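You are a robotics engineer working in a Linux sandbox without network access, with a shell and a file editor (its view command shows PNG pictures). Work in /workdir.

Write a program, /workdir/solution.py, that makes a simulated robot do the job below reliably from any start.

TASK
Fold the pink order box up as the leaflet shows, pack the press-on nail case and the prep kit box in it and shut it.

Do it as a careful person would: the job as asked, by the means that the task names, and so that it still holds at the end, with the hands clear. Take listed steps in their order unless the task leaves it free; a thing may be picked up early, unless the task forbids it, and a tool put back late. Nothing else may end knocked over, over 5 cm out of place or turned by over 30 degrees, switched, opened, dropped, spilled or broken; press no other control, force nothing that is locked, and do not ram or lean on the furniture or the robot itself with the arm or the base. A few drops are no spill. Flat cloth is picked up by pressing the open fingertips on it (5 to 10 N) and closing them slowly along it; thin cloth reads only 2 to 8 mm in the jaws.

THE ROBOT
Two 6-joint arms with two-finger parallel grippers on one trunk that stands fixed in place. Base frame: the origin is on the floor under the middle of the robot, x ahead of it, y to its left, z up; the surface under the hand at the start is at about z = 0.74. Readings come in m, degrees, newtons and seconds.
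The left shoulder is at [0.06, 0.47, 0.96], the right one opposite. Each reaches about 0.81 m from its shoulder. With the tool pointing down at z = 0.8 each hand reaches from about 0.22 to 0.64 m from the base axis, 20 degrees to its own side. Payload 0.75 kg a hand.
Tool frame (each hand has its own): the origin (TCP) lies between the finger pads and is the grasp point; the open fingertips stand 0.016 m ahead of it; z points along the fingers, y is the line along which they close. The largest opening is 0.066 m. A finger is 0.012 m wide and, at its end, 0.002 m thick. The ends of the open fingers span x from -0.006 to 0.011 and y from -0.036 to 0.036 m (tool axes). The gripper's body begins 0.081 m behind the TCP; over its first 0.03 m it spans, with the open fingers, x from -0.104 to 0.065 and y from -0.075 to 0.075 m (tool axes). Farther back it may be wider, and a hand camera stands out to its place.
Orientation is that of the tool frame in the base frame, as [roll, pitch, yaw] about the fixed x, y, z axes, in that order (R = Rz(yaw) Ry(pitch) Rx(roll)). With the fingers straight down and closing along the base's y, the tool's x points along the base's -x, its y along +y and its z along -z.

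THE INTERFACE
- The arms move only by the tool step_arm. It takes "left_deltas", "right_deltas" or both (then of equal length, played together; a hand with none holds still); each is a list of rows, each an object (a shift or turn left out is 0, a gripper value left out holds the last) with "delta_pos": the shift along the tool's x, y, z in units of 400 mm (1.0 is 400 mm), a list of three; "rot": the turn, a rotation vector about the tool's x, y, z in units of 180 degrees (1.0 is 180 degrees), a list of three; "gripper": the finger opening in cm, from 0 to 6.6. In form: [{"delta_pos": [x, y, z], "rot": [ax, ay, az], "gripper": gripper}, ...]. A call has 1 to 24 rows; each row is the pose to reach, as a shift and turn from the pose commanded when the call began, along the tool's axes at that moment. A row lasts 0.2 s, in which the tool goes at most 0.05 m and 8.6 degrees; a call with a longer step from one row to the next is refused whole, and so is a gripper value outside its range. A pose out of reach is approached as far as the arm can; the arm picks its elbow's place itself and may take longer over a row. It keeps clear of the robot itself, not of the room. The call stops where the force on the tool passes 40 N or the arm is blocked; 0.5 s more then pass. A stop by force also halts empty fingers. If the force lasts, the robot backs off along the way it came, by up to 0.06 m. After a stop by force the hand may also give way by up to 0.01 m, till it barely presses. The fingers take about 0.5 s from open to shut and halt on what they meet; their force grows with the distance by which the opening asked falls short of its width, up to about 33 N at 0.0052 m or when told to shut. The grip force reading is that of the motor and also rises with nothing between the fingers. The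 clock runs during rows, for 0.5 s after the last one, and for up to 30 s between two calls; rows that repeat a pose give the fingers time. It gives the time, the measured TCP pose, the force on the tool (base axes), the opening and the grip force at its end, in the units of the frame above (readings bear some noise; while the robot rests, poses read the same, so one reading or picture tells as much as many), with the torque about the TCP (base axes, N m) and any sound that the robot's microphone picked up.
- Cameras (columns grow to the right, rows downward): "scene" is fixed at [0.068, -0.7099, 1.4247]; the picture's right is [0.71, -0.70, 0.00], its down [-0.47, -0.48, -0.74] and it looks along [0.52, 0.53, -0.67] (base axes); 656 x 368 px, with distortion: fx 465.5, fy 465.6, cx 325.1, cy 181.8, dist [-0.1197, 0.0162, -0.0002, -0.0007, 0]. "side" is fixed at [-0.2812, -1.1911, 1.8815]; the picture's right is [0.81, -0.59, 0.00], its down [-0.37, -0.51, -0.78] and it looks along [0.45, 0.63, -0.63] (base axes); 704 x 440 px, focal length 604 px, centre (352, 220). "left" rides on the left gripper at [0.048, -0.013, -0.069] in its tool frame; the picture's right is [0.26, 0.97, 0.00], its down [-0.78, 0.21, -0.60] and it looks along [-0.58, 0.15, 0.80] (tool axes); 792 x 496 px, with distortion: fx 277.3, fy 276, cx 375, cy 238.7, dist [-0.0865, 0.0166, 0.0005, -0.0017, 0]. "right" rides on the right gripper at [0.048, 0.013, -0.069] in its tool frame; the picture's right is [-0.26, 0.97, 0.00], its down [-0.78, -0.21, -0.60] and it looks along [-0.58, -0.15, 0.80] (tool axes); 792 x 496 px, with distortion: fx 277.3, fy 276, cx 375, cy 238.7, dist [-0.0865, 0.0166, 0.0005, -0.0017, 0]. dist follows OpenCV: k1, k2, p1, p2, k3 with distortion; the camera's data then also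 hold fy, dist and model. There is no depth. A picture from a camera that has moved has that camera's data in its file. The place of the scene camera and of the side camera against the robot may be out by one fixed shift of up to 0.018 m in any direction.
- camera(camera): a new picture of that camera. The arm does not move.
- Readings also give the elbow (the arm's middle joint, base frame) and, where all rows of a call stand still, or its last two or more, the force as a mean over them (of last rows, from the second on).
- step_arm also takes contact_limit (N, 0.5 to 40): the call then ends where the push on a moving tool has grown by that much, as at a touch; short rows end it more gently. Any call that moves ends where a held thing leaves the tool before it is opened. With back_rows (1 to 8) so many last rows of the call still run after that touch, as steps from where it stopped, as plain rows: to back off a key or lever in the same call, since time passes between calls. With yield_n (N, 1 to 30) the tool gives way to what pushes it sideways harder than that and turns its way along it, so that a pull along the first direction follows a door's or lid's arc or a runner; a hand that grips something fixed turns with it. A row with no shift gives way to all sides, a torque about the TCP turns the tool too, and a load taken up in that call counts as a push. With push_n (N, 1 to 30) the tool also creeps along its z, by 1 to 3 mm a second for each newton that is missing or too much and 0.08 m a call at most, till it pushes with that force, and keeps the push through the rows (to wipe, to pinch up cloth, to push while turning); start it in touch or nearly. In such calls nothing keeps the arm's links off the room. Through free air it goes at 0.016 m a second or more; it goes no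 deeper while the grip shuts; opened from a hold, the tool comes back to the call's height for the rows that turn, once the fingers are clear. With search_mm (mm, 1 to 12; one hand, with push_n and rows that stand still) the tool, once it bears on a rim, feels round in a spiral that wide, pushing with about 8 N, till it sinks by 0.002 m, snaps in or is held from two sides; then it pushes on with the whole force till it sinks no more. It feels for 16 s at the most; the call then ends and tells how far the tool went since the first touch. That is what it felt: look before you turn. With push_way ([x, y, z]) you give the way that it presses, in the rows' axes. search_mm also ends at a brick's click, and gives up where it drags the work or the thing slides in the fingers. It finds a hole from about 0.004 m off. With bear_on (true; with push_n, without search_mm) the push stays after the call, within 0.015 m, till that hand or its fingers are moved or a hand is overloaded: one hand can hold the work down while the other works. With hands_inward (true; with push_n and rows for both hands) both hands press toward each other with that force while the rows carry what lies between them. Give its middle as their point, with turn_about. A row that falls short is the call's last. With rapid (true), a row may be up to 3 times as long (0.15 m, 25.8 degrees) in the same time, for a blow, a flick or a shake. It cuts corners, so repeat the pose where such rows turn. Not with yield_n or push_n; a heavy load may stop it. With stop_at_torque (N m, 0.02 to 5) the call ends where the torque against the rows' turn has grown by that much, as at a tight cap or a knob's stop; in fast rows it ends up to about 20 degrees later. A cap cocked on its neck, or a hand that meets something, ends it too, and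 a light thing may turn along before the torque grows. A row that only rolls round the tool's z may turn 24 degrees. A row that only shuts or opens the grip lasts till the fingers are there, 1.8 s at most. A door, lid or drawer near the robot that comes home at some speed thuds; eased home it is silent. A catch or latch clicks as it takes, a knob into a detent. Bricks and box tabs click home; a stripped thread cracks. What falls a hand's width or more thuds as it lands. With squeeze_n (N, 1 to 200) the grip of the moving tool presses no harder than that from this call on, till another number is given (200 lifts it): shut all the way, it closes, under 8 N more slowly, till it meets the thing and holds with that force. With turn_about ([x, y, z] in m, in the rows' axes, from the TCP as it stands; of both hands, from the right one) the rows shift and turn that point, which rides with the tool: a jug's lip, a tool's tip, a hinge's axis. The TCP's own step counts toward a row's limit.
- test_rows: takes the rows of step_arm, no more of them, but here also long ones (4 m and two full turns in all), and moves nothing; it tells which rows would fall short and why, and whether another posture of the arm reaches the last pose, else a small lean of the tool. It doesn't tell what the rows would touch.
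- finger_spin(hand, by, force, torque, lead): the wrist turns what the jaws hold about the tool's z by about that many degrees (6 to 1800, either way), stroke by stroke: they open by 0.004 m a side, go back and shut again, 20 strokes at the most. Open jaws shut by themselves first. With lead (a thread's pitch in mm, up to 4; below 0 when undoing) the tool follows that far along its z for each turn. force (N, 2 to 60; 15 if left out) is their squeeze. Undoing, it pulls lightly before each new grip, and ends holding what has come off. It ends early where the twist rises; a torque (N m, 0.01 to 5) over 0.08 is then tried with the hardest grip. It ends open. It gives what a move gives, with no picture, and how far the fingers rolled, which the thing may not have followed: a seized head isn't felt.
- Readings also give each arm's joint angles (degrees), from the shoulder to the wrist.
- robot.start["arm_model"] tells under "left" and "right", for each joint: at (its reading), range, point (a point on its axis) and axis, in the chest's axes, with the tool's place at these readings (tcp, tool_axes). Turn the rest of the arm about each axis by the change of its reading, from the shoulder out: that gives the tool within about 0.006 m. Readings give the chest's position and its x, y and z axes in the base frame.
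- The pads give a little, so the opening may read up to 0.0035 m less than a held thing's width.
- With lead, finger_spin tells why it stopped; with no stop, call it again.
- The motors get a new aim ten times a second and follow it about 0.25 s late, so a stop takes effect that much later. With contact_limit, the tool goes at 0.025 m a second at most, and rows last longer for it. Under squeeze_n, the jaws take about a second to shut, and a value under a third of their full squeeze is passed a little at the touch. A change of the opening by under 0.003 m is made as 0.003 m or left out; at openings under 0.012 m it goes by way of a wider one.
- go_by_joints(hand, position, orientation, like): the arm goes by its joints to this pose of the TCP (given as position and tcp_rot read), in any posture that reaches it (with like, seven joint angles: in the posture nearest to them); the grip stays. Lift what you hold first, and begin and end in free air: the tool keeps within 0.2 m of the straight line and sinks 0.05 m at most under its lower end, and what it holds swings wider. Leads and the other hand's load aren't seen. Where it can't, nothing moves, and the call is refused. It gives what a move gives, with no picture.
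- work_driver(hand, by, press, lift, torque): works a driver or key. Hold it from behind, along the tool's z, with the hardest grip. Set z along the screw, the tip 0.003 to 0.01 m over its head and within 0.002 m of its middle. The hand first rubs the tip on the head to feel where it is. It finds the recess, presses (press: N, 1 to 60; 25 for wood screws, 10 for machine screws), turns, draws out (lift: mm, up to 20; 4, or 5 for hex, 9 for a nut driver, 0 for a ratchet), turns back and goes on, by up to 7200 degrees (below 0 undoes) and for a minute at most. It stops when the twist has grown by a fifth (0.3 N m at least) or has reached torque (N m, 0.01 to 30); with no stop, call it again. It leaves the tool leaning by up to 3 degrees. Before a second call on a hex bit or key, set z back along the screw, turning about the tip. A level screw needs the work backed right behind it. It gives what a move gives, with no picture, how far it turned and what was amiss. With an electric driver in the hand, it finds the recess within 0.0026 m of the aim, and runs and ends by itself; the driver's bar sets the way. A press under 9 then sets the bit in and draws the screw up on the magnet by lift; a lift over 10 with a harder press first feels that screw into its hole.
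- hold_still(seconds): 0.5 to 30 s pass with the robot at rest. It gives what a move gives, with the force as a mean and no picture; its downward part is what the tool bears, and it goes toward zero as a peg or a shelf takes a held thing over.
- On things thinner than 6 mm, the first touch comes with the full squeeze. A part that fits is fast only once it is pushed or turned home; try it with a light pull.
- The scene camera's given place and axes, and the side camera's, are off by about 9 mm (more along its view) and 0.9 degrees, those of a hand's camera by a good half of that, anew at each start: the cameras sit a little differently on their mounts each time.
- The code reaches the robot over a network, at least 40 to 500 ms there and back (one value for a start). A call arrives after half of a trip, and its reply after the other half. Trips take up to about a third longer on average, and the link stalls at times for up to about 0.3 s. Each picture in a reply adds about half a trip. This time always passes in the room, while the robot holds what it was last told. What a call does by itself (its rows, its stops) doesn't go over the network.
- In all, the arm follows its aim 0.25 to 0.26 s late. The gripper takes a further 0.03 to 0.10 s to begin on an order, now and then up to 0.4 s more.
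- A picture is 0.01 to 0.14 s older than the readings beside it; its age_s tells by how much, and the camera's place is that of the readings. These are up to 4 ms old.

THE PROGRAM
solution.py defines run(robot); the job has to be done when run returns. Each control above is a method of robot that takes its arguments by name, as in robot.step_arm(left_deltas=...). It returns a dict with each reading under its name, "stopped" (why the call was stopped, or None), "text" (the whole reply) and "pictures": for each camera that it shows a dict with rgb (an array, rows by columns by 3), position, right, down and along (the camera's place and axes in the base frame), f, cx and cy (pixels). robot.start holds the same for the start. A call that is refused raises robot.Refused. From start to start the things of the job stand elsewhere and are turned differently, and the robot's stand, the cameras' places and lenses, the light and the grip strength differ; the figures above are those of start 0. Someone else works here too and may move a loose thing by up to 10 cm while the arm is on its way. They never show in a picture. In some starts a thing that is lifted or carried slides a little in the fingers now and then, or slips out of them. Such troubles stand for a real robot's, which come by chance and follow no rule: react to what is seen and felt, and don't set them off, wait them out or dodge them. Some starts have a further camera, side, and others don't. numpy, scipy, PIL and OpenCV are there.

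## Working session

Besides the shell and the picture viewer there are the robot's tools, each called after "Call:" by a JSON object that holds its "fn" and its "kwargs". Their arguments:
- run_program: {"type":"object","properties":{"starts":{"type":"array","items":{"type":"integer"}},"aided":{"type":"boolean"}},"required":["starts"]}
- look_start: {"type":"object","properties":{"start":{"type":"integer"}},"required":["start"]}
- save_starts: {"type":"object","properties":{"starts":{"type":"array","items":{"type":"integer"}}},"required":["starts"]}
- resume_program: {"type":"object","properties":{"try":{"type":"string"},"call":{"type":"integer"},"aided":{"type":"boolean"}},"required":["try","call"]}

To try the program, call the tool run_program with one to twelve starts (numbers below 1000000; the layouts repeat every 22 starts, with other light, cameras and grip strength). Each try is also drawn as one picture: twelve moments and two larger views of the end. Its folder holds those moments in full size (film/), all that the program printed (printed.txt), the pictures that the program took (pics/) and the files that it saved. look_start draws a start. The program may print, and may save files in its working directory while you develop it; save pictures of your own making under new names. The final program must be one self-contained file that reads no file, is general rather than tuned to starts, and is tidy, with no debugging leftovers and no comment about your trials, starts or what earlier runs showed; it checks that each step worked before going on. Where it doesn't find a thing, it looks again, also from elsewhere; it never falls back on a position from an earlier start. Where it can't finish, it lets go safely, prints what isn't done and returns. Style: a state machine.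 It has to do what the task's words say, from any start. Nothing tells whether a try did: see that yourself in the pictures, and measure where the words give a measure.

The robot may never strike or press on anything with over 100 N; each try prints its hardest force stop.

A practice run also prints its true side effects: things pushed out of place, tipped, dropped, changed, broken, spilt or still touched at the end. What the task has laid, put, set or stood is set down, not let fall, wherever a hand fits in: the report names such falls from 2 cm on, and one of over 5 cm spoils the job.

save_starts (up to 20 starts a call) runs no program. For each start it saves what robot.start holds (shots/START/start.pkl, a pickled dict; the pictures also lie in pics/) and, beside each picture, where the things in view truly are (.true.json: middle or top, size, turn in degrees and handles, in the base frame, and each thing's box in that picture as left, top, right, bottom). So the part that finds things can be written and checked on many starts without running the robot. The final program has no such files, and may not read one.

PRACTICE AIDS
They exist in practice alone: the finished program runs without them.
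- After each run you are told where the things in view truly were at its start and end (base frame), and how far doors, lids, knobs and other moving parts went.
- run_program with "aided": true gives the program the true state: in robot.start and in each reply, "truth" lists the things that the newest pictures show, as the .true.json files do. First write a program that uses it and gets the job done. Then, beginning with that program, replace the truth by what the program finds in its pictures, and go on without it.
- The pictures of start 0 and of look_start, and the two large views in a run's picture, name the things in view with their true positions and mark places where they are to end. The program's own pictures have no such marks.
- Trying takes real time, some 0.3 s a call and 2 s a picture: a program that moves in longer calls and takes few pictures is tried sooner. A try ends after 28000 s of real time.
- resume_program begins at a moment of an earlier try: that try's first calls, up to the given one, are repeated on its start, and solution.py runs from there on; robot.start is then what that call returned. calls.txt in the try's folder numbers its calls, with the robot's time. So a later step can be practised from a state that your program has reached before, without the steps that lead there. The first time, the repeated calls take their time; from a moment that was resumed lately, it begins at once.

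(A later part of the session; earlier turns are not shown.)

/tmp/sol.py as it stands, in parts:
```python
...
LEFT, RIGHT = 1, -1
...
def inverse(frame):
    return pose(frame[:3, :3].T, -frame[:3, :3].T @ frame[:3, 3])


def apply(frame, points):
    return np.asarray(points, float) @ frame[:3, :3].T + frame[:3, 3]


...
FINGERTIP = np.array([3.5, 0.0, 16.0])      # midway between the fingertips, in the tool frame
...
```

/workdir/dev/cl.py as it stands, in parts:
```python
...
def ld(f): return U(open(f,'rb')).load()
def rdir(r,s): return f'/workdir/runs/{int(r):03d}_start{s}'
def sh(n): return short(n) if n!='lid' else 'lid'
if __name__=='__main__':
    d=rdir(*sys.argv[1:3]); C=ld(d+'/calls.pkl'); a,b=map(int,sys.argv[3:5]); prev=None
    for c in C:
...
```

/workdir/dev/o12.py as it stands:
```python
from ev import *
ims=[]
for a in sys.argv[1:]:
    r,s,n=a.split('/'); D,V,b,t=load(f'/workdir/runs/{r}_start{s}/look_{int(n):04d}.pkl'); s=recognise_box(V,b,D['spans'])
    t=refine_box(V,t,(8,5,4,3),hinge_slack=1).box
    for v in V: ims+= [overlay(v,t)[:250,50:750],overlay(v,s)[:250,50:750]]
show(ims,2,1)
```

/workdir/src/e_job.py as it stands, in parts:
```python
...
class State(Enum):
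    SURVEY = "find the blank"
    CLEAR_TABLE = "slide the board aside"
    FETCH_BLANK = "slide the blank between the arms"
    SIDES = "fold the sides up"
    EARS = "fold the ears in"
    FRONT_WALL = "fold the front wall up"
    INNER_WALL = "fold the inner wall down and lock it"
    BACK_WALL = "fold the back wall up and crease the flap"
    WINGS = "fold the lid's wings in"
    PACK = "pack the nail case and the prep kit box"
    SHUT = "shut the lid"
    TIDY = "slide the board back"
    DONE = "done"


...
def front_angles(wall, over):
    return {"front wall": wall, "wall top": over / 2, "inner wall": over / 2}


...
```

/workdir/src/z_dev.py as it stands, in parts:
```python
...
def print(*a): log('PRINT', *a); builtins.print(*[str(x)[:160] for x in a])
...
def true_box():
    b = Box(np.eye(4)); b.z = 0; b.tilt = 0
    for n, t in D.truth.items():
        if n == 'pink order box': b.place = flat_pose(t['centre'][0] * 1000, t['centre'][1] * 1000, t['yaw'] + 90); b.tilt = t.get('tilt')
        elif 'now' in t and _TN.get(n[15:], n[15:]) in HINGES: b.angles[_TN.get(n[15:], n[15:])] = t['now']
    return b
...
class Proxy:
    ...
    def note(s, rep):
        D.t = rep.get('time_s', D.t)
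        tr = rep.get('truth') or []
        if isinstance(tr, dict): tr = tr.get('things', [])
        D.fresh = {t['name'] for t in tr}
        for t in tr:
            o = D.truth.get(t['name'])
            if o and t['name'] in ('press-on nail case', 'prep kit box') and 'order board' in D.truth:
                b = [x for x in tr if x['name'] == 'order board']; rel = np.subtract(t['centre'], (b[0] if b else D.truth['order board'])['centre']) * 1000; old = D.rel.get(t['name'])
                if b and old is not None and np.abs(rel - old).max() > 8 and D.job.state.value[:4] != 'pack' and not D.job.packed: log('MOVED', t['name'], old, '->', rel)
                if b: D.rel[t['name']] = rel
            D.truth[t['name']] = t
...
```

```bash
cd /workdir/dev; for s in 11 4; do n=$(grep "STEP SHUT 2" ../runs/063_start$s/log.txt | sed 's/\[\([0-9]*\).*/\1/'); python3 cl.py 63 $s $((n+8)) $((n+30)) | cut -c1-140 | sed 's/raise_lid1/r/; s/tuck_flap1/t/; s/   */ /g'; echo; done
```

```text
329 r616/wait784 B323,-110,-90 L(-62,3,27.0) e(-0,2,-3) w8 R(58,2,165.2) e(-0,1,4) w0 fw=90 wt=88 iw=93 bw=89 lid=8 f=52 ls=89 rs=
330 r617 B323,-110,-90 R(71,0,116.6) e(1,0,3) w0 bw=86 lbe=89
331 r619 B323,-110,-90 R(75,2,106.6) e(0,1,2) w20 
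332 r619 B323,-110,-90 R(79,2,97.3) e(-1,2,2) w42 rbe=90
333 r619 B323,-110,-90 R(84,1,87.8) e(-2,1,3) w64 
334 r620 B323,-110,-90 R(67,3,84.6) e(-0,3,2) w64 bw=90 lid=18
335 r621 B325,-109,-90 L(-56,3,31.0) e(-2,4,1) w25 lid=15
336 r622 B321,-120,-91 L(-71,3,60.4) e(-1,1,1) w25 
337 r623 B322,-111,-91 L(-63,3,60.8) e(-1,2,1) w25 R(46,6,70.0) e(-0,4,2) w64 lid=56 f=44
338 t630 B322,-110,-91 L(-120,-0,77.6) e(3,-0,3) w24 R(46,6,70.3) e(-1,4,2) w64 
339 t631 B322,-109,-91 L(-61,1,127.1) e(1,0,5) w0 
340 t633 B322,-110,-91 L(-59,1,117.4) e(1,1,7) w0 lid=57 f=64
341 t633 B322,-110,-91 L(-57,2,109.7) e(1,1,7) w0 R(47,6,69.8) e(0,4,2) w64 bw=88 lid=60 f=72
342 t633 B322,-110,-91 L(-53,1,103.4) e(1,0,7) w0 R(46,6,69.1) e(0,4,2) w64 f=87
343 t633 B323,-110,-91 L(-50,2,95.8) e(0,2,6) w0 R(47,5,68.3) e(1,4,2) w64 lid=64 f=97
344 t633 B323,-110,-91 L(-49,2,87.1) e(1,2,4) w0 R(45,5,67.1) e(0,4,3) w64 lid=66 f=106
345 t633 B323,-110,-91 L(-52,2,73.7) e(1,2,5) w0 R(44,6,63.1) e(0,5,3) w64 lid=72
346 t634 B323,-109,-91 L(-63,-2,69.9) e(1,-1,-0) w0 R(44,6,62.4) e(-0,4,3) w64 f=97
347 t635 B323,-109,-91 L(-186,-2,113.8) e(2,-1,4) w0 
348 t637 B323,-108,-91 L(-185,-3,113.0) e(1,-1,3) w0 R(44,5,51.8) e(-1,4,3) w65 lid=89 f=91
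349 t638/wait784 B323,-108,-91 
350 t639 B323,-108,-91 R(77,1,116.0) e(2,-1,-2) w64 
351 look1130/retire1099 B323,-108,-91 L(-147,-2,174.1) e(-0,-0,4) w66 R(154,2,173.4) e(0,-0,3) w64 

342 r616/wait784 B316,-110,-90 L(-63,1,29.4) e(-1,0,-1) w8 R(59,-0,163.8) e(0,-1,3) w0 fw=90 wt=88 iw=92 bw=86 lid=13 f=51 ls=89 r
343 r617 B316,-110,-90 R(70,2,117.0) e(0,2,3) w0 bw=84 lbe=89
344 r619 B316,-110,-90 R(76,2,107.8) e(0,2,3) w20 
345 r619 B316,-110,-90 R(80,2,97.6) e(-0,1,3) w42 rbe=89
346 r619 B316,-110,-90 R(85,2,88.5) e(-0,2,3) w64 
347 r620 B316,-110,-90 R(67,2,85.4) e(-0,1,3) w64 bw=90 lid=17
348 r621 B317,-108,-90 L(-56,-0,27.2) e(-4,0,-3) w25 R(68,0,85.5) e(-1,0,3) w64 lid=15
349 r622 B316,-113,-91 L(-64,-0,59.0) e(-1,0,-1) w24 lid=20
350 r623 B316,-113,-91 R(45,2,68.7) e(1,1,1) w64 lid=57
351 t630 B315,-112,-91 L(-124,-1,75.9) e(1,-1,1) w24 R(46,3,69.0) e(1,0,1) w64 
352 t631 B315,-111,-91 L(-65,-1,121.6) e(-1,-1,-0) w0 
353 t633 B315,-112,-91 L(-63,0,110.4) e(-1,-0,0) w0 R(45,2,69.2) e(0,-0,1) w64 lid=59 f=65
354 t633 B315,-112,-91 L(-60,0,102.9) e(-1,-0,0) w0 R(45,3,67.5) e(0,0,-0) w64 lid=61 f=75
355 t633 B316,-112,-91 L(-57,-1,97.0) e(-1,-0,0) w0 R(46,1,66.7) e(1,-0,-0) w64 bw=88 lid=64 f=85
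356 t633 B316,-112,-91 L(-54,1,89.7) e(-2,1,-0) w0 R(45,2,65.6) e(1,0,-0) w64 lid=66 f=95
357 t633 B316,-112,-91 L(-54,1,83.4) e(-2,1,0) w0 R(45,2,64.0) e(2,0,-0) w64 lid=70 f=97
358 t633 B316,-112,-91 L(-56,1,68.4) e(-1,2,-0) w0 R(44,2,61.0) e(2,1,1) w64 lid=76
359 t634 B315,-109,-90 L(-64,1,69.1) e(0,-1,-1) w0 R(45,2,61.5) e(-0,0,2) w64 
360 t635 B315,-109,-90 L(-186,0,111.8) e(1,-1,2) w0 
361 t637 B315,-110,-90 L(-188,0,111.6) e(0,-1,2) w0 R(45,0,46.1) e(1,-2,-2) w65 bw=88 lid=95 f=85
362 t638/wait784 B315,-110,-90 
363 t639 B315,-110,-90 R(74,3,118.6) e(1,2,0) w64 
364 look1130/retire1099 B315,-110,-90 L(-148,-1,172.0) e(-0,-2,2) w66 R(152,3,172.0) e(0,2,2) w64 
```

```bash
cd /workdir/dev; python3 o12.py 063/2/285
```

```text
(no output)
```

View /workdir/v.png

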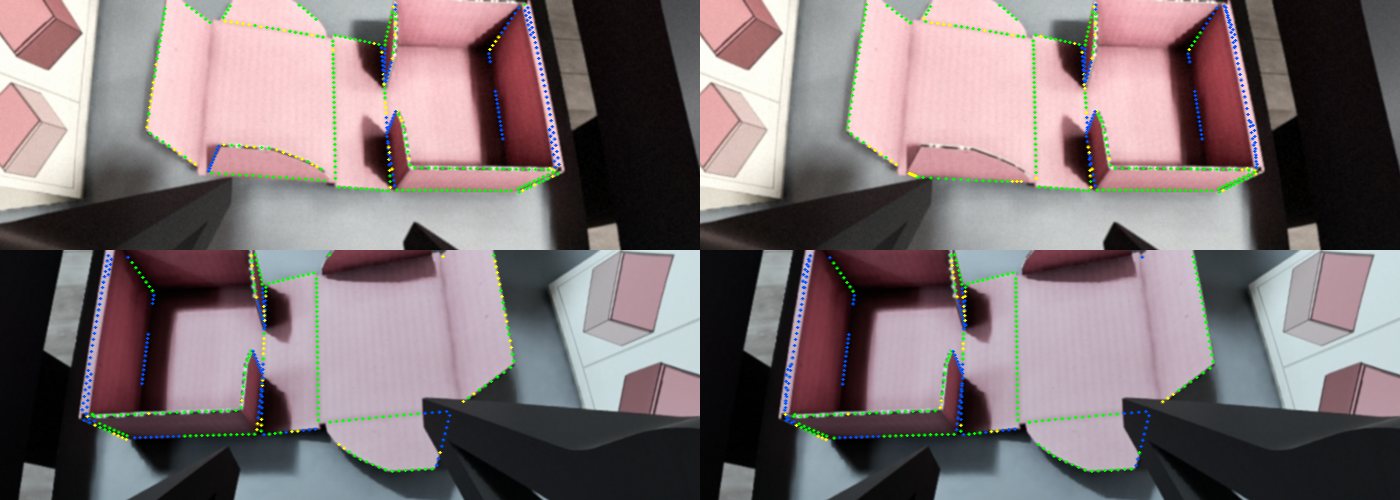

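```bash
cd /workdir/dev; python3 cl.py 63 1 212 229 | cut -c1-150 | sed 's/back_wall1/b/; s/   */ /g'; echo;  python3 cl.py 63 9 172 206 | cut -c1-140 | sed 's/gather_front1/g/; s/front_wall1/f/; s/   */ /g' | grep -v "reach\|retire\|press8"
```

```text
212 reach1065 B350,-21,-90 L(-63,2,65.4) e(-1,-1,-6) w8 R(326,5,54.3) e(-1,2,2) w60 fw=90 wt=90 iw=90 ls=90 rs=90 lfe=90 rfe=90 lbe=84 rb
213 B350,-21,-90 R(272,5,50.4) e(-1,3,1) w60 
214 B352,-24,-90 L(-63,1,22.2) e(1,0,1) w8 R(262,2,55.3) e(-0,1,1) w60 lid=4
215 B351,-24,-90 L(-63,2,19.9) e(1,0,-2) w8 
216 pinch1075 B351,-24,-90 R(262,4,54.4) e(-1,3,-0) w2 lid=8 f=8
217 B351,-26,-90 L(-68,3,18.6) e(-2,1,-3) w13 R(48,6,191.8) e(20,4,-10) w3 lid=85 f=-11 rbe=80
218 B352,-26,-90 R(37,5,191.5) e(9,4,-10) w3 
219 wait784 B351,-23,-90 L(-64,2,18.1) e(-1,0,-4) w10 R(37,6,193.4) e(6,4,-8) w3 wt=88 iw=92 lid=64 f=-9 lbe=87 rbe=86
220 B349,-23,-90 L(-64,3,17.6) e(-1,-1,-4) w8 R(263,4,36.0) e(21,0,6) w3 lid=9 f=31
221 B349,-23,-90 R(243,5,31.3) e(1,1,1) w2 lid=4 f=96
222 wait784 B349,-23,-90 
223 B349,-23,-90 R(247,5,72.7) e(-1,1,-0) w2 lid=11 f=52
224 let_go1083 B349,-23,-90 R(249,6,73.0) e(2,2,-0) w50 
225 let_go1084 B349,-23,-90 R(264,3,119.3) e(1,-1,-1) w50 bw=8
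226 let_go1083 B349,-23,-90 L(-63,3,17.0) e(0,-1,-5) w30 R(264,2,120.0) e(1,-1,-1) w50 
227 let_go1084 B349,-23,-90 L(-63,3,76.4) e(-0,-1,-5) w30 
228 look1130/retire1099 B349,-23,-90 L(-136,1,167.8) e(13,-6,-2) w66 R(151,3,170.6) e(1,0,1) w66 
229 look1130/retire1099 B349,-23,-90 L(-149,6,171.1) e(0,-0,1) w66 

172 B363,-18,-90 L(-152,-7,48.7) e(1,-3,-1) w49 R(41,-1,3.3) e(6,1,-1) w0 fw=13 wt=7 iw=6 ls=86 rs=86 lfe=83 rfe=84 l
173 B363,-18,-90 L(-6,-0,74.5) e(1,2,8) w29 fw=91 wt=63 iw=27 lfe=98 rfe=98
174 wait784 B363,-18,-90 L(-6,-0,73.8) e(1,2,7) w29 
175 B363,-18,-90 L(-137,-6,89.7) e(0,-2,-1) w29 fw=40 wt=30 iw=11 lfe=84 rfe=86
181 ront1417/hold_down1089 B363,-18,-90 R(106,1,27.3) e(1,1,2) w4 
182 ront1417/hold_down1089 B363,-18,-90 R(108,2,3.7) e(3,1,-1) w0 
185 g425 B363,-18,-90 L(-51,1,66.8) e(0,-0,2) w66 fw=88 wt=40 iw=14 bw=3 lfe=89 rfe=89
186 g425 B363,-18,-90 L(-47,1,57.7) e(0,-1,1) w60 fw=91 wt=53 iw=19 bw=-0 lfe=95 rfe=94
187 g425 B363,-18,-90 L(-44,3,52.1) e(2,1,3) w53 wt=64 iw=26 lfe=97 rfe=97
188 g425 B363,-18,-90 L(-44,4,40.3) e(3,3,7) w47 wt=60 iw=61 lfe=94 rfe=94
189 g425 B364,-19,-90 L(-50,2,27.9) e(1,2,4) w40 fw=88 wt=64 iw=77 lfe=89 rfe=89
190 g425 B364,-19,-90 L(-53,2,8.0) e(1,2,2) w34 wt=70 iw=84
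191 g425 B364,-19,-90 L(-56,2,4.9) e(1,1,-1) w27 R(108,1,4.1) e(4,1,-1) w0 iw=92
192 g425 B364,-19,-90 
193 g425 B363,-19,-90 L(-59,2,4.9) e(1,0,-2) w20 iw=100
194 g425 B363,-19,-90 L(-63,2,5.1) e(1,0,-2) w8 iw=110
195 pinch1075 B363,-19,-90 
196 pinch1075 B363,-19,-90 
197 B362,-18,-90 L(-63,1,5.0) e(0,-1,-3) w9 R(108,1,3.7) e(3,-1,-1) w0 
198 B361,-18,-90 L(-64,2,5.3) e(-1,-1,-2) w24 wt=66 iw=107
199 B361,-19,-90 L(-64,2,16.7) e(1,-1,-4) w24 bw=5
200 pinch1075 B361,-18,-90 L(-62,3,17.3) e(1,-1,-4) w9 wt=66 iw=114
201 pinch1075 B361,-18,-90 
202 B360,-18,-89 L(-63,3,4.7) e(0,-3,-3) w9 R(108,1,4.1) e(3,-1,-1) w0 bw=-0
203 B360,-18,-89 L(-63,6,7.5) e(0,0,-0) w24 wt=63 iw=109
204 B360,-18,-89 L(-61,7,18.5) e(2,1,-2) w24 bw=5
205 pinch1075 B360,-18,-90 L(-62,6,18.8) e(2,1,-2) w9 wt=64 iw=116
206 pinch1075 B360,-18,-90 
```

```bash
cd /workdir/dev; cat > an5.py <<'E'
from cl import *
for d in sorted(glob.glob(f'/workdir/runs/{sys.argv[1]}')):
    C=ld(d+'/calls.pkl'); o=d.split('runs/')[1].replace('_start','/')+' '; A=lambda c,*k:'/'.join(f"{c['box'][1][x]:.0f}" for x in k)
    def first(w,k=0):
        L=[c for c in C if any(x.startswith(w) for x in c['where'])]; return L
    G=[c for c in C if c['where'][-1].startswith('gather_front')]
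    if not G: continue
    W=[c for c in C if len(c['where'])>1 and c['where'][-2].startswith('front_wall') and c['where'][-1].startswith('wait')]
    o+=f"s{A(C[C.index(W[0])-4],'left side','right side')} fe{A(C[C.index(W[0])-4],'left front ear','right front ear')} be{A(W[0],'left back ear','right back ear')} | {A(W[0],'wall top','inner wall')} > "
    g0=G[0]['n']; o+=' '.join(A(c,'wall top','inner wall') for c in G if c['n']<g0+11)+f" s{A([c for c in G if c['n']<g0+11][-1],'left side','right side')} |"
    for c in C:
        if g0<c['n']<g0+30 and 'click' in str(c['rep'].get('heard')): o+=f" click+{c['n']-g0} {A(c,'wall top','inner wall')}"
    W=[c for c in C if len(c['where'])>1 and c['where'][-2].startswith('back_wall') and c['where'][-1].startswith('wait')]
    if W: o+=' B '+A(W[0],'back wall','lid','flap')
    print(o)
E
python3 an5.py '063*'; python3 an5.py '056*'
```

```text
063/1 s90/88 fe83/84 be84/82 | 80/11 > 52/2 67/5 80/9 98/21 98/36 98/54 97/63 85/80 71/109 s90/90 | click+16 81/100 B -1/64/-9
063/11 s89/89 fe84/84 be84/84 | 82/11 > 53/2 68/6 78/8 98/18 98/37 98/49 98/55 97/62 85/80 71/110 s90/90 | click+17 81/100 B 90/11/-2
063/13 s89/89 fe84/85 be83/84 | 84/11 > 55/2 68/5 82/8 98/24 98/41 98/55 97/62 84/81 71/109 s90/90 | click+16 81/100 B 90/13/-1
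063/2 s87/90 fe83/85 be85/84 | 84/11 > 54/2 66/4 80/8 98/20 98/36 98/56 94/67 94/67 83/83 71/109 s90/90 | click+17 81/100 B 90/12/-1
063/4 s82/88 fe84/85 be83/84 | 82/12 > 55/2 68/5 81/8 98/22 98/37 98/55 98/57 87/75 89/75 72/102 72/101 s90/90 | click+19 80/100 B 88/14/-2
063/5 s91/88 fe85/85 be85/85 | 84/11 > 55/2 67/5 80/8 98/21 98/36 98/55 97/63 85/80 71/109 s90/90 | click+16 80/100 B 90/12/-2
063/6 s87/88 fe83/84 be86/86 | 82/13 > 55/2 67/5 82/9 98/23 98/37 98/57 97/62 83/84 70/110 s90/90 | click+16 81/100 B 90/11/-1
063/9 s86/86 fe83/84 be84/82 | 64/27 > 40/14 53/19 64/26 60/61 64/77 70/84 70/92 70/92 70/100 70/110 s88/88 |
```

```bash
cd /workdir/dev; cat > an6.py <<'E'
from cl import *
for s in sys.argv[1:]:
    C=ld(rdir(*s.split('/'))+'/calls.pkl'); L=[c for c in C if any(x.startswith('back_wall') for x in c['where'])][:22]
    print(s,' '.join(f"{c['n']}:"+'/'.join(f"{c['box'][1][x]:.0f}" for x in('back wall','lid','flap','left back ear','right back ear')) for c in L[3:19]))
E
python3 an6.py 63/1 63/11 63/4; cd ..; for s in 1 2 4 5 6 9 11 13; do echo "$s: $(grep LOOK runs/063_start$s/log.txt | head -9 | sed -E 's/.*true \([^)]*\)//; s/\|.*//' | grep -oE ' (ls|rs)=[0-9]+|$' | tr -d '\n ' | sed 's/ls=/ /g; s/rs=/\//g')"; done
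```

```text
63/1 210:-1/-0/0/84/77 211:-1/-0/0/84/77 212:-1/-0/0/84/77 213:-1/-0/0/84/77 214:-1/4/1/84/77 215:-1/4/1/84/77 216:-1/8/8/84/77 217:-1/85/-11/84/80 218:-1/85/-11/84/81 219:-1/64/-9/87/86 220:-1/9/31/87/86 221:-1/4/96/87/86 222:-1/4/96/87/86 223:-1/11/52/87/86 224:-1/12/51/87/86 225:8/12/51/87/86
63/11 208:-1/-0/0/84/82 209:-1/-0/0/84/82 210:-1/-0/0/84/82 211:-1/4/0/84/82 212:-1/4/1/84/82 213:-1/8/7/84/82 214:88/10/-2/90/82 215:90/11/-2/90/82 216:90/11/-2/90/82 217:90/1/34/84/82 218:90/2/97/84/82 219:90/2/97/84/82 220:90/2/54/84/82 221:90/1/52/84/82 222:90/1/52/84/84 223:17/1/52/84/84
63/4 221:-1/-0/0/82/82 222:-1/-0/0/82/82 223:-1/-0/0/82/82 224:-1/-0/0/82/82 225:-1/5/1/82/82 226:-1/5/1/82/82 227:-1/8/7/82/82 228:84/15/-2/89/82 229:88/14/-2/90/82 230:88/14/-2/90/82 231:88/6/34/83/82 232:88/5/96/83/82 233:88/5/96/83/82 234:88/4/53/83/82 235:88/4/51/83/82 236:14/4/51/83/84
1: /88 90/87 90/86 90/88 91/88 88/88 90/90 90/89 90/89
2: /3/89 89/89 88/87 88/90 87/90 89/89 90/90 90/90
4: /88 91/87 91/86 91/88 81/88 82/88 89/88 90/90 89/89
5: /88 90/88 89/87 90/89 91/89 89/89 90/90
6: /88/87 89/87 89/87 88/88 87/88 89/88 90/90 90/90
9: /87 89/87 88/86 86/87 86/86 85/85 88/88 88/88 89/89
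11: /89 88/89 88/86 89/89 89/90 89/89 90/90 90/89 90/89
13: /89 90/89 90/86 90/89 89/90 89/89 90/90 89/90
```

```bash
cd /workdir/dev; cat > an7.py <<'E'
from cl import *
for s in (1,2,4,5,6,9,11,13):
    C=ld(rdir(63,s)+'/calls.pkl'); o=f'{s}: '
    for c in C:
        if c['where'][-1].startswith('wait') and c['where'][-2].startswith('fold_ear'):
            A=c['box'][1]; k=max((k for k in A if 'ear' in k),key=A.get); o+=f"{sh(k)}{A[k]:.0f} s{A[k.split()[0]+' side']:.0f}  "
    print(o)
E
python3 an7.py; python3 cl.py 63 1 140 210 | grep "be=" | sed 's/   */ /g' | cut -c1-170 | tail -n +2 | head -12; python3 cl.py 63 4 100 165 | grep "ls=" | sed 's/   */ /g' | cut -c1-150 | tail -n +2 | head -8; grep -m3 -B1 -A1 "SETBACK" ../runs/063_start4/log.txt | cut -c1-200
```

```text
1: lfe146 s86  rfe147 s90  lbe148 s89  rbe148 s89  
2: lfe144 s83  rfe147 s90  lbe146 s86  rbe148 s92  
4: lfe145 s86  rfe148 s88  lbe141 s79  rbe143 s92  
5: lfe145 s86  rfe147 s89  lbe145 s88  rbe147 s91  
6: lfe144 s86  rfe147 s89  lbe146 s81  rbe146 s91  
9: lfe143 s83  rfe147 s86  lbe147 s85  rbe148 s88  
11: lfe144 s86  rfe147 s88  lbe143 s88  rbe143 s92  
13: lfe144 s87  rfe146 s87  lbe145 s85  rbe148 s91  
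141 fold_ear1371/pinch1075 B348,-21,-90 R(109,-91,30.6) e(3,5,-2) w3 rs=86 rbe=-4
142 fold_ear1372 B349,-21,-89 R(40,-49,33.7) e(16,16,0) w2 rs=88 rbe=121
143 fold_ear1372 B349,-21,-89 R(26,-64,32.8) e(1,2,-1) w2 rbe=148
145 fold_ear1374 B349,-21,-89 R(69,-43,31.8) e(3,1,-2) w2 rbe=82
169 look1130/retire1099 B353,-23,-90 L(-151,0,171.6) e(1,-0,2) w66 R(149,-2,170.0) e(0,1,-0) w66 rbe=77
102 fold_ear1374 B347,-21,-90 L(-67,45,29.3) e(-1,2,-3) w2 ls=91 lfe=84
124 fold_ear1371/pinch1075 B347,-21,-89 R(103,106,29.1) e(1,-1,-4) w8 ls=81 lbe=-23
139 fold_ear1371/pinch1075 B348,-21,-89 R(105,105,24.8) e(0,-2,-6) w6 ls=76 lbe=-16
140 fold_ear1372 B347,-22,-89 R(41,55,38.3) e(13,-10,2) w2 ls=82 lbe=121
141 fold_ear1372 B347,-22,-89 R(29,67,35.9) e(1,2,-1) w3 fw=2 ls=79 lbe=141
143 fold_ear1374 B347,-22,-89 R(68,49,34.0) e(1,0,-5) w2 fw=0 ls=82 lbe=85
[125 448] PRINT Setback while trying to fold the ears in: the right hand holds 8.5 mm
[125 448] SETBACK at  true (347.0 -21.0 -89.0) ls=81 rs=88 lfe=84 rfe=85 lbe=-22 rbe=-13
[128 453] STEP EARS 4 real 1035
```

```bash
cd /workdir; for s in 4 5 6 11 13; do grep "heard" runs/063_start$s/log.txt | cut -c1-130; done; cd dev; python3 - <<'E'
from cl import *
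for s in (4,5,6,11,13):
    C=ld(rdir(63,s)+'/calls.pkl'); L=[c for c in C if any(x.startswith('tuck_flap') for x in c['where'])][-5:]
    print(s,' | '.join(f"z{apply(c['hand'][RIGHT],FINGERTIP+31.6*Y)[2]:.1f} g{apply(c['goal'][RIGHT],FINGERTIP+31.6*Y)[2]:.1f} F{c['rep']['right_contact_force'][2]:.0f} "+'/'.join(f"{c['box'][1][x]:.1f}" for x in('back wall','lid','flap')) for c in L[1:]))
E
```

```text
[203 665] ODD inner_wall1440 {'heard': 'click, click'}
[218 740] ODD inner_wall1440 {'heard': 'click, click'}
[205 638] ODD inner_wall1440 {'heard': 'click, click'}
[191 630] ODD inner_wall1440 {'heard': 'click, click'}
[199 654] ODD inner_wall1440 {'heard': 'click, click'}
4 z78.1 g75.9 F3 86.2/75.9/95.6 | z57.4 g59.9 F6 88.0/95.1/84.7 | z57.3 g59.9 F6 87.9/95.1/84.7 | z130.1 g129.9 F-3 88.0/95.1/84.7
5 z77.9 g75.9 F4 86.2/75.6/95.6 | z57.1 g59.9 F7 87.9/95.1/84.7 | z57.0 g59.9 F7 87.9/95.1/84.6 | z130.2 g129.9 F-3 88.0/95.1/84.7
6 z79.7 g75.9 F3 89.3/70.0/99.5 | z63.1 g59.9 F12 87.6/88.5/90.7 | z63.1 g59.9 F11 87.6/88.5/90.7 | z131.6 g129.9 F-2 87.5/88.5/90.7
11 z79.1 g75.9 F4 87.4/73.1/97.1 | z63.6 g59.9 F13 87.5/88.6/90.6 | z63.5 g59.9 F13 87.5/88.6/90.6 | z127.4 g129.9 F-3 87.5/88.5/90.7
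13 z76.9 g75.9 F5 86.4/76.8/95.6 | z64.2 g59.9 F18 87.6/88.6/90.6 | z64.2 g59.9 F19 87.6/88.6/90.6 | z129.5 g129.9 F-4 87.5/88.5/90.7
```

```bash
cd /workdir/dev; python3 - <<'E'
from cl import *
import re
for s in (1,2,4,5,6,11,13):
    d=rdir(63,s); C=ld(d+'/calls.pkl'); o=f'{s}: '
    for f in sorted(glob.glob(d+'/ck_*_PACK.pkl'))[1:]+sorted(glob.glob(d+'/ck_*_SHUT.pkl'))[1:2]:
        job,G,T=ld(f); B=true_box(T.values()).place
        o+=' '.join(f"{n[:5]}({p[0]:.0f},{p[1]:.0f})" for n in('press-on nail case','prep kit box') for p in [apply(inverse(B),np.array(T[n]['centre'])*1000)] if abs(p[1])<90 and abs(p[0])<70)+' | '
    print(o.replace('press','C').replace('prep ','K'))
E
grep FIND ../runs/063_start6/log.txt | tail -12 | cut -c1-90; python3 cl.py 63 6 300 330 | grep "put_in\|pick" | sed 's/   */ /g' | cut -c1-100
```

```text
1: C(-20,2) | C(-20,2) | C(-25,3) K(33,1) | C(-25,3) K(33,1) | C(-25,3) K(33,1) | 
2: C(-20,2) | C(-20,2) | C(-24,1) K(34,3) | C(-24,1) K(34,3) | C(-23,2) K(34,4) | 
4: C(-21,2) | C(-21,2) | C(-24,3) K(34,2) | C(-24,3) K(34,2) | C(-24,3) K(34,3) | 
5: C(-20,1) | C(-20,1) | C(-28,1) K(33,1) | C(-28,1) K(33,1) | C(-28,1) K(34,1) | 
6: C(-19,4) | C(-19,4) | C(-29,3) K(35,7) | C(-29,3) K(35,7) | C(-28,3) K(35,5) | 
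11: C(-19,0) | C(-19,0) | C(-23,2) K(35,3) | C(-23,2) K(35,3) | C(-23,2) K(35,2) | 
13: C(-20,3) | C(-20,3) | C(-28,4) K(30,3) | C(-28,4) K(30,3) | C(-27,4) K(31,3) | 
[13 40] FIND nail case (282.6 41.8 2.0) true (279.7 43.2 2.7)
[20 57] FIND board (318.8 287.0 179.0) true (318.7 286.1 -0.3)
[20 57] FIND prep kit box (352.5 287.5 175.0) true (354.7 285.9 -5.3)
[20 57] FIND nail case (281.4 284.7 3.0) true (280.7 286.2 2.7)
[301 926] FIND nail case (282.1 286.3 3.0) true (281.2 287.5 3.0)
[303 928] FIND nail case (282.1 286.3 4.0) true (281.2 287.5 3.0)
[311 945] FIND nail case (297.4 6.3 -1.0) true (296.3 6.6 0.0)
[313 948] FIND prep kit box (354.1 288.3 -5.0) true (355.2 287.6 -5.0)
[315 951] FIND prep kit box (355.0 287.3 175.0) true (355.2 287.6 -5.0)
[323 968] FIND prep kit box (349.0 8.2 179.0) true (349.3 7.6 0.0)
[373 1088] FIND board (319.8 288.0 180.0) true (319.2 287.6 0.0)
[379 1103] FIND board (321.2 71.0 -179.0) true (321.3 69.6 0.0)
302 pick1557 B321,-2,-1 L(-38,280,49.5) e(-0,-3,3) w66 
304 pick1561 B321,-2,-1 L(-38,282,11.3) e(0,-1,0) w66 
305 pick1564/pinch1075 B321,-2,-1 L(-39,282,10.4) e(-1,-1,-1) w51 
306 put_in1573 B321,-2,-1 L(-2,4,83.3) e(1,4,-4) w51 
307 put_in1574 B321,-2,-1 L(-17,2,13.8) e(2,3,-2) w51 
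308 put_in1575 B321,-2,-1 L(-19,2,12.3) e(1,3,-3) w57 
309 put_in1577 B321,-2,-1 L(-4,3,95.6) e(-1,3,-7) w57 
314 pick1557 B321,-2,-1 L(33,287,46.5) e(-1,1,1) w60 
316 pick1561 B321,-2,-1 L(33,286,10.0) e(-1,-1,-1) w60 
317 pick1564/pinch1075 B321,-2,-1 L(33,286,8.9) e(-1,-1,-2) w41 
318 put_in1573 B321,-2,-1 L(21,4,78.6) e(-3,4,-4) w41 
319 put_in1574 B320,-3,-1 L(37,6,8.5) e(5,5,-2) w41 
320 put_in1575 B320,-3,-1 L(35,5,7.9) e(3,4,-2) w47 
321 put_in1577 B320,-3,-1 L(25,4,91.1) e(-1,3,-6) w47 
```

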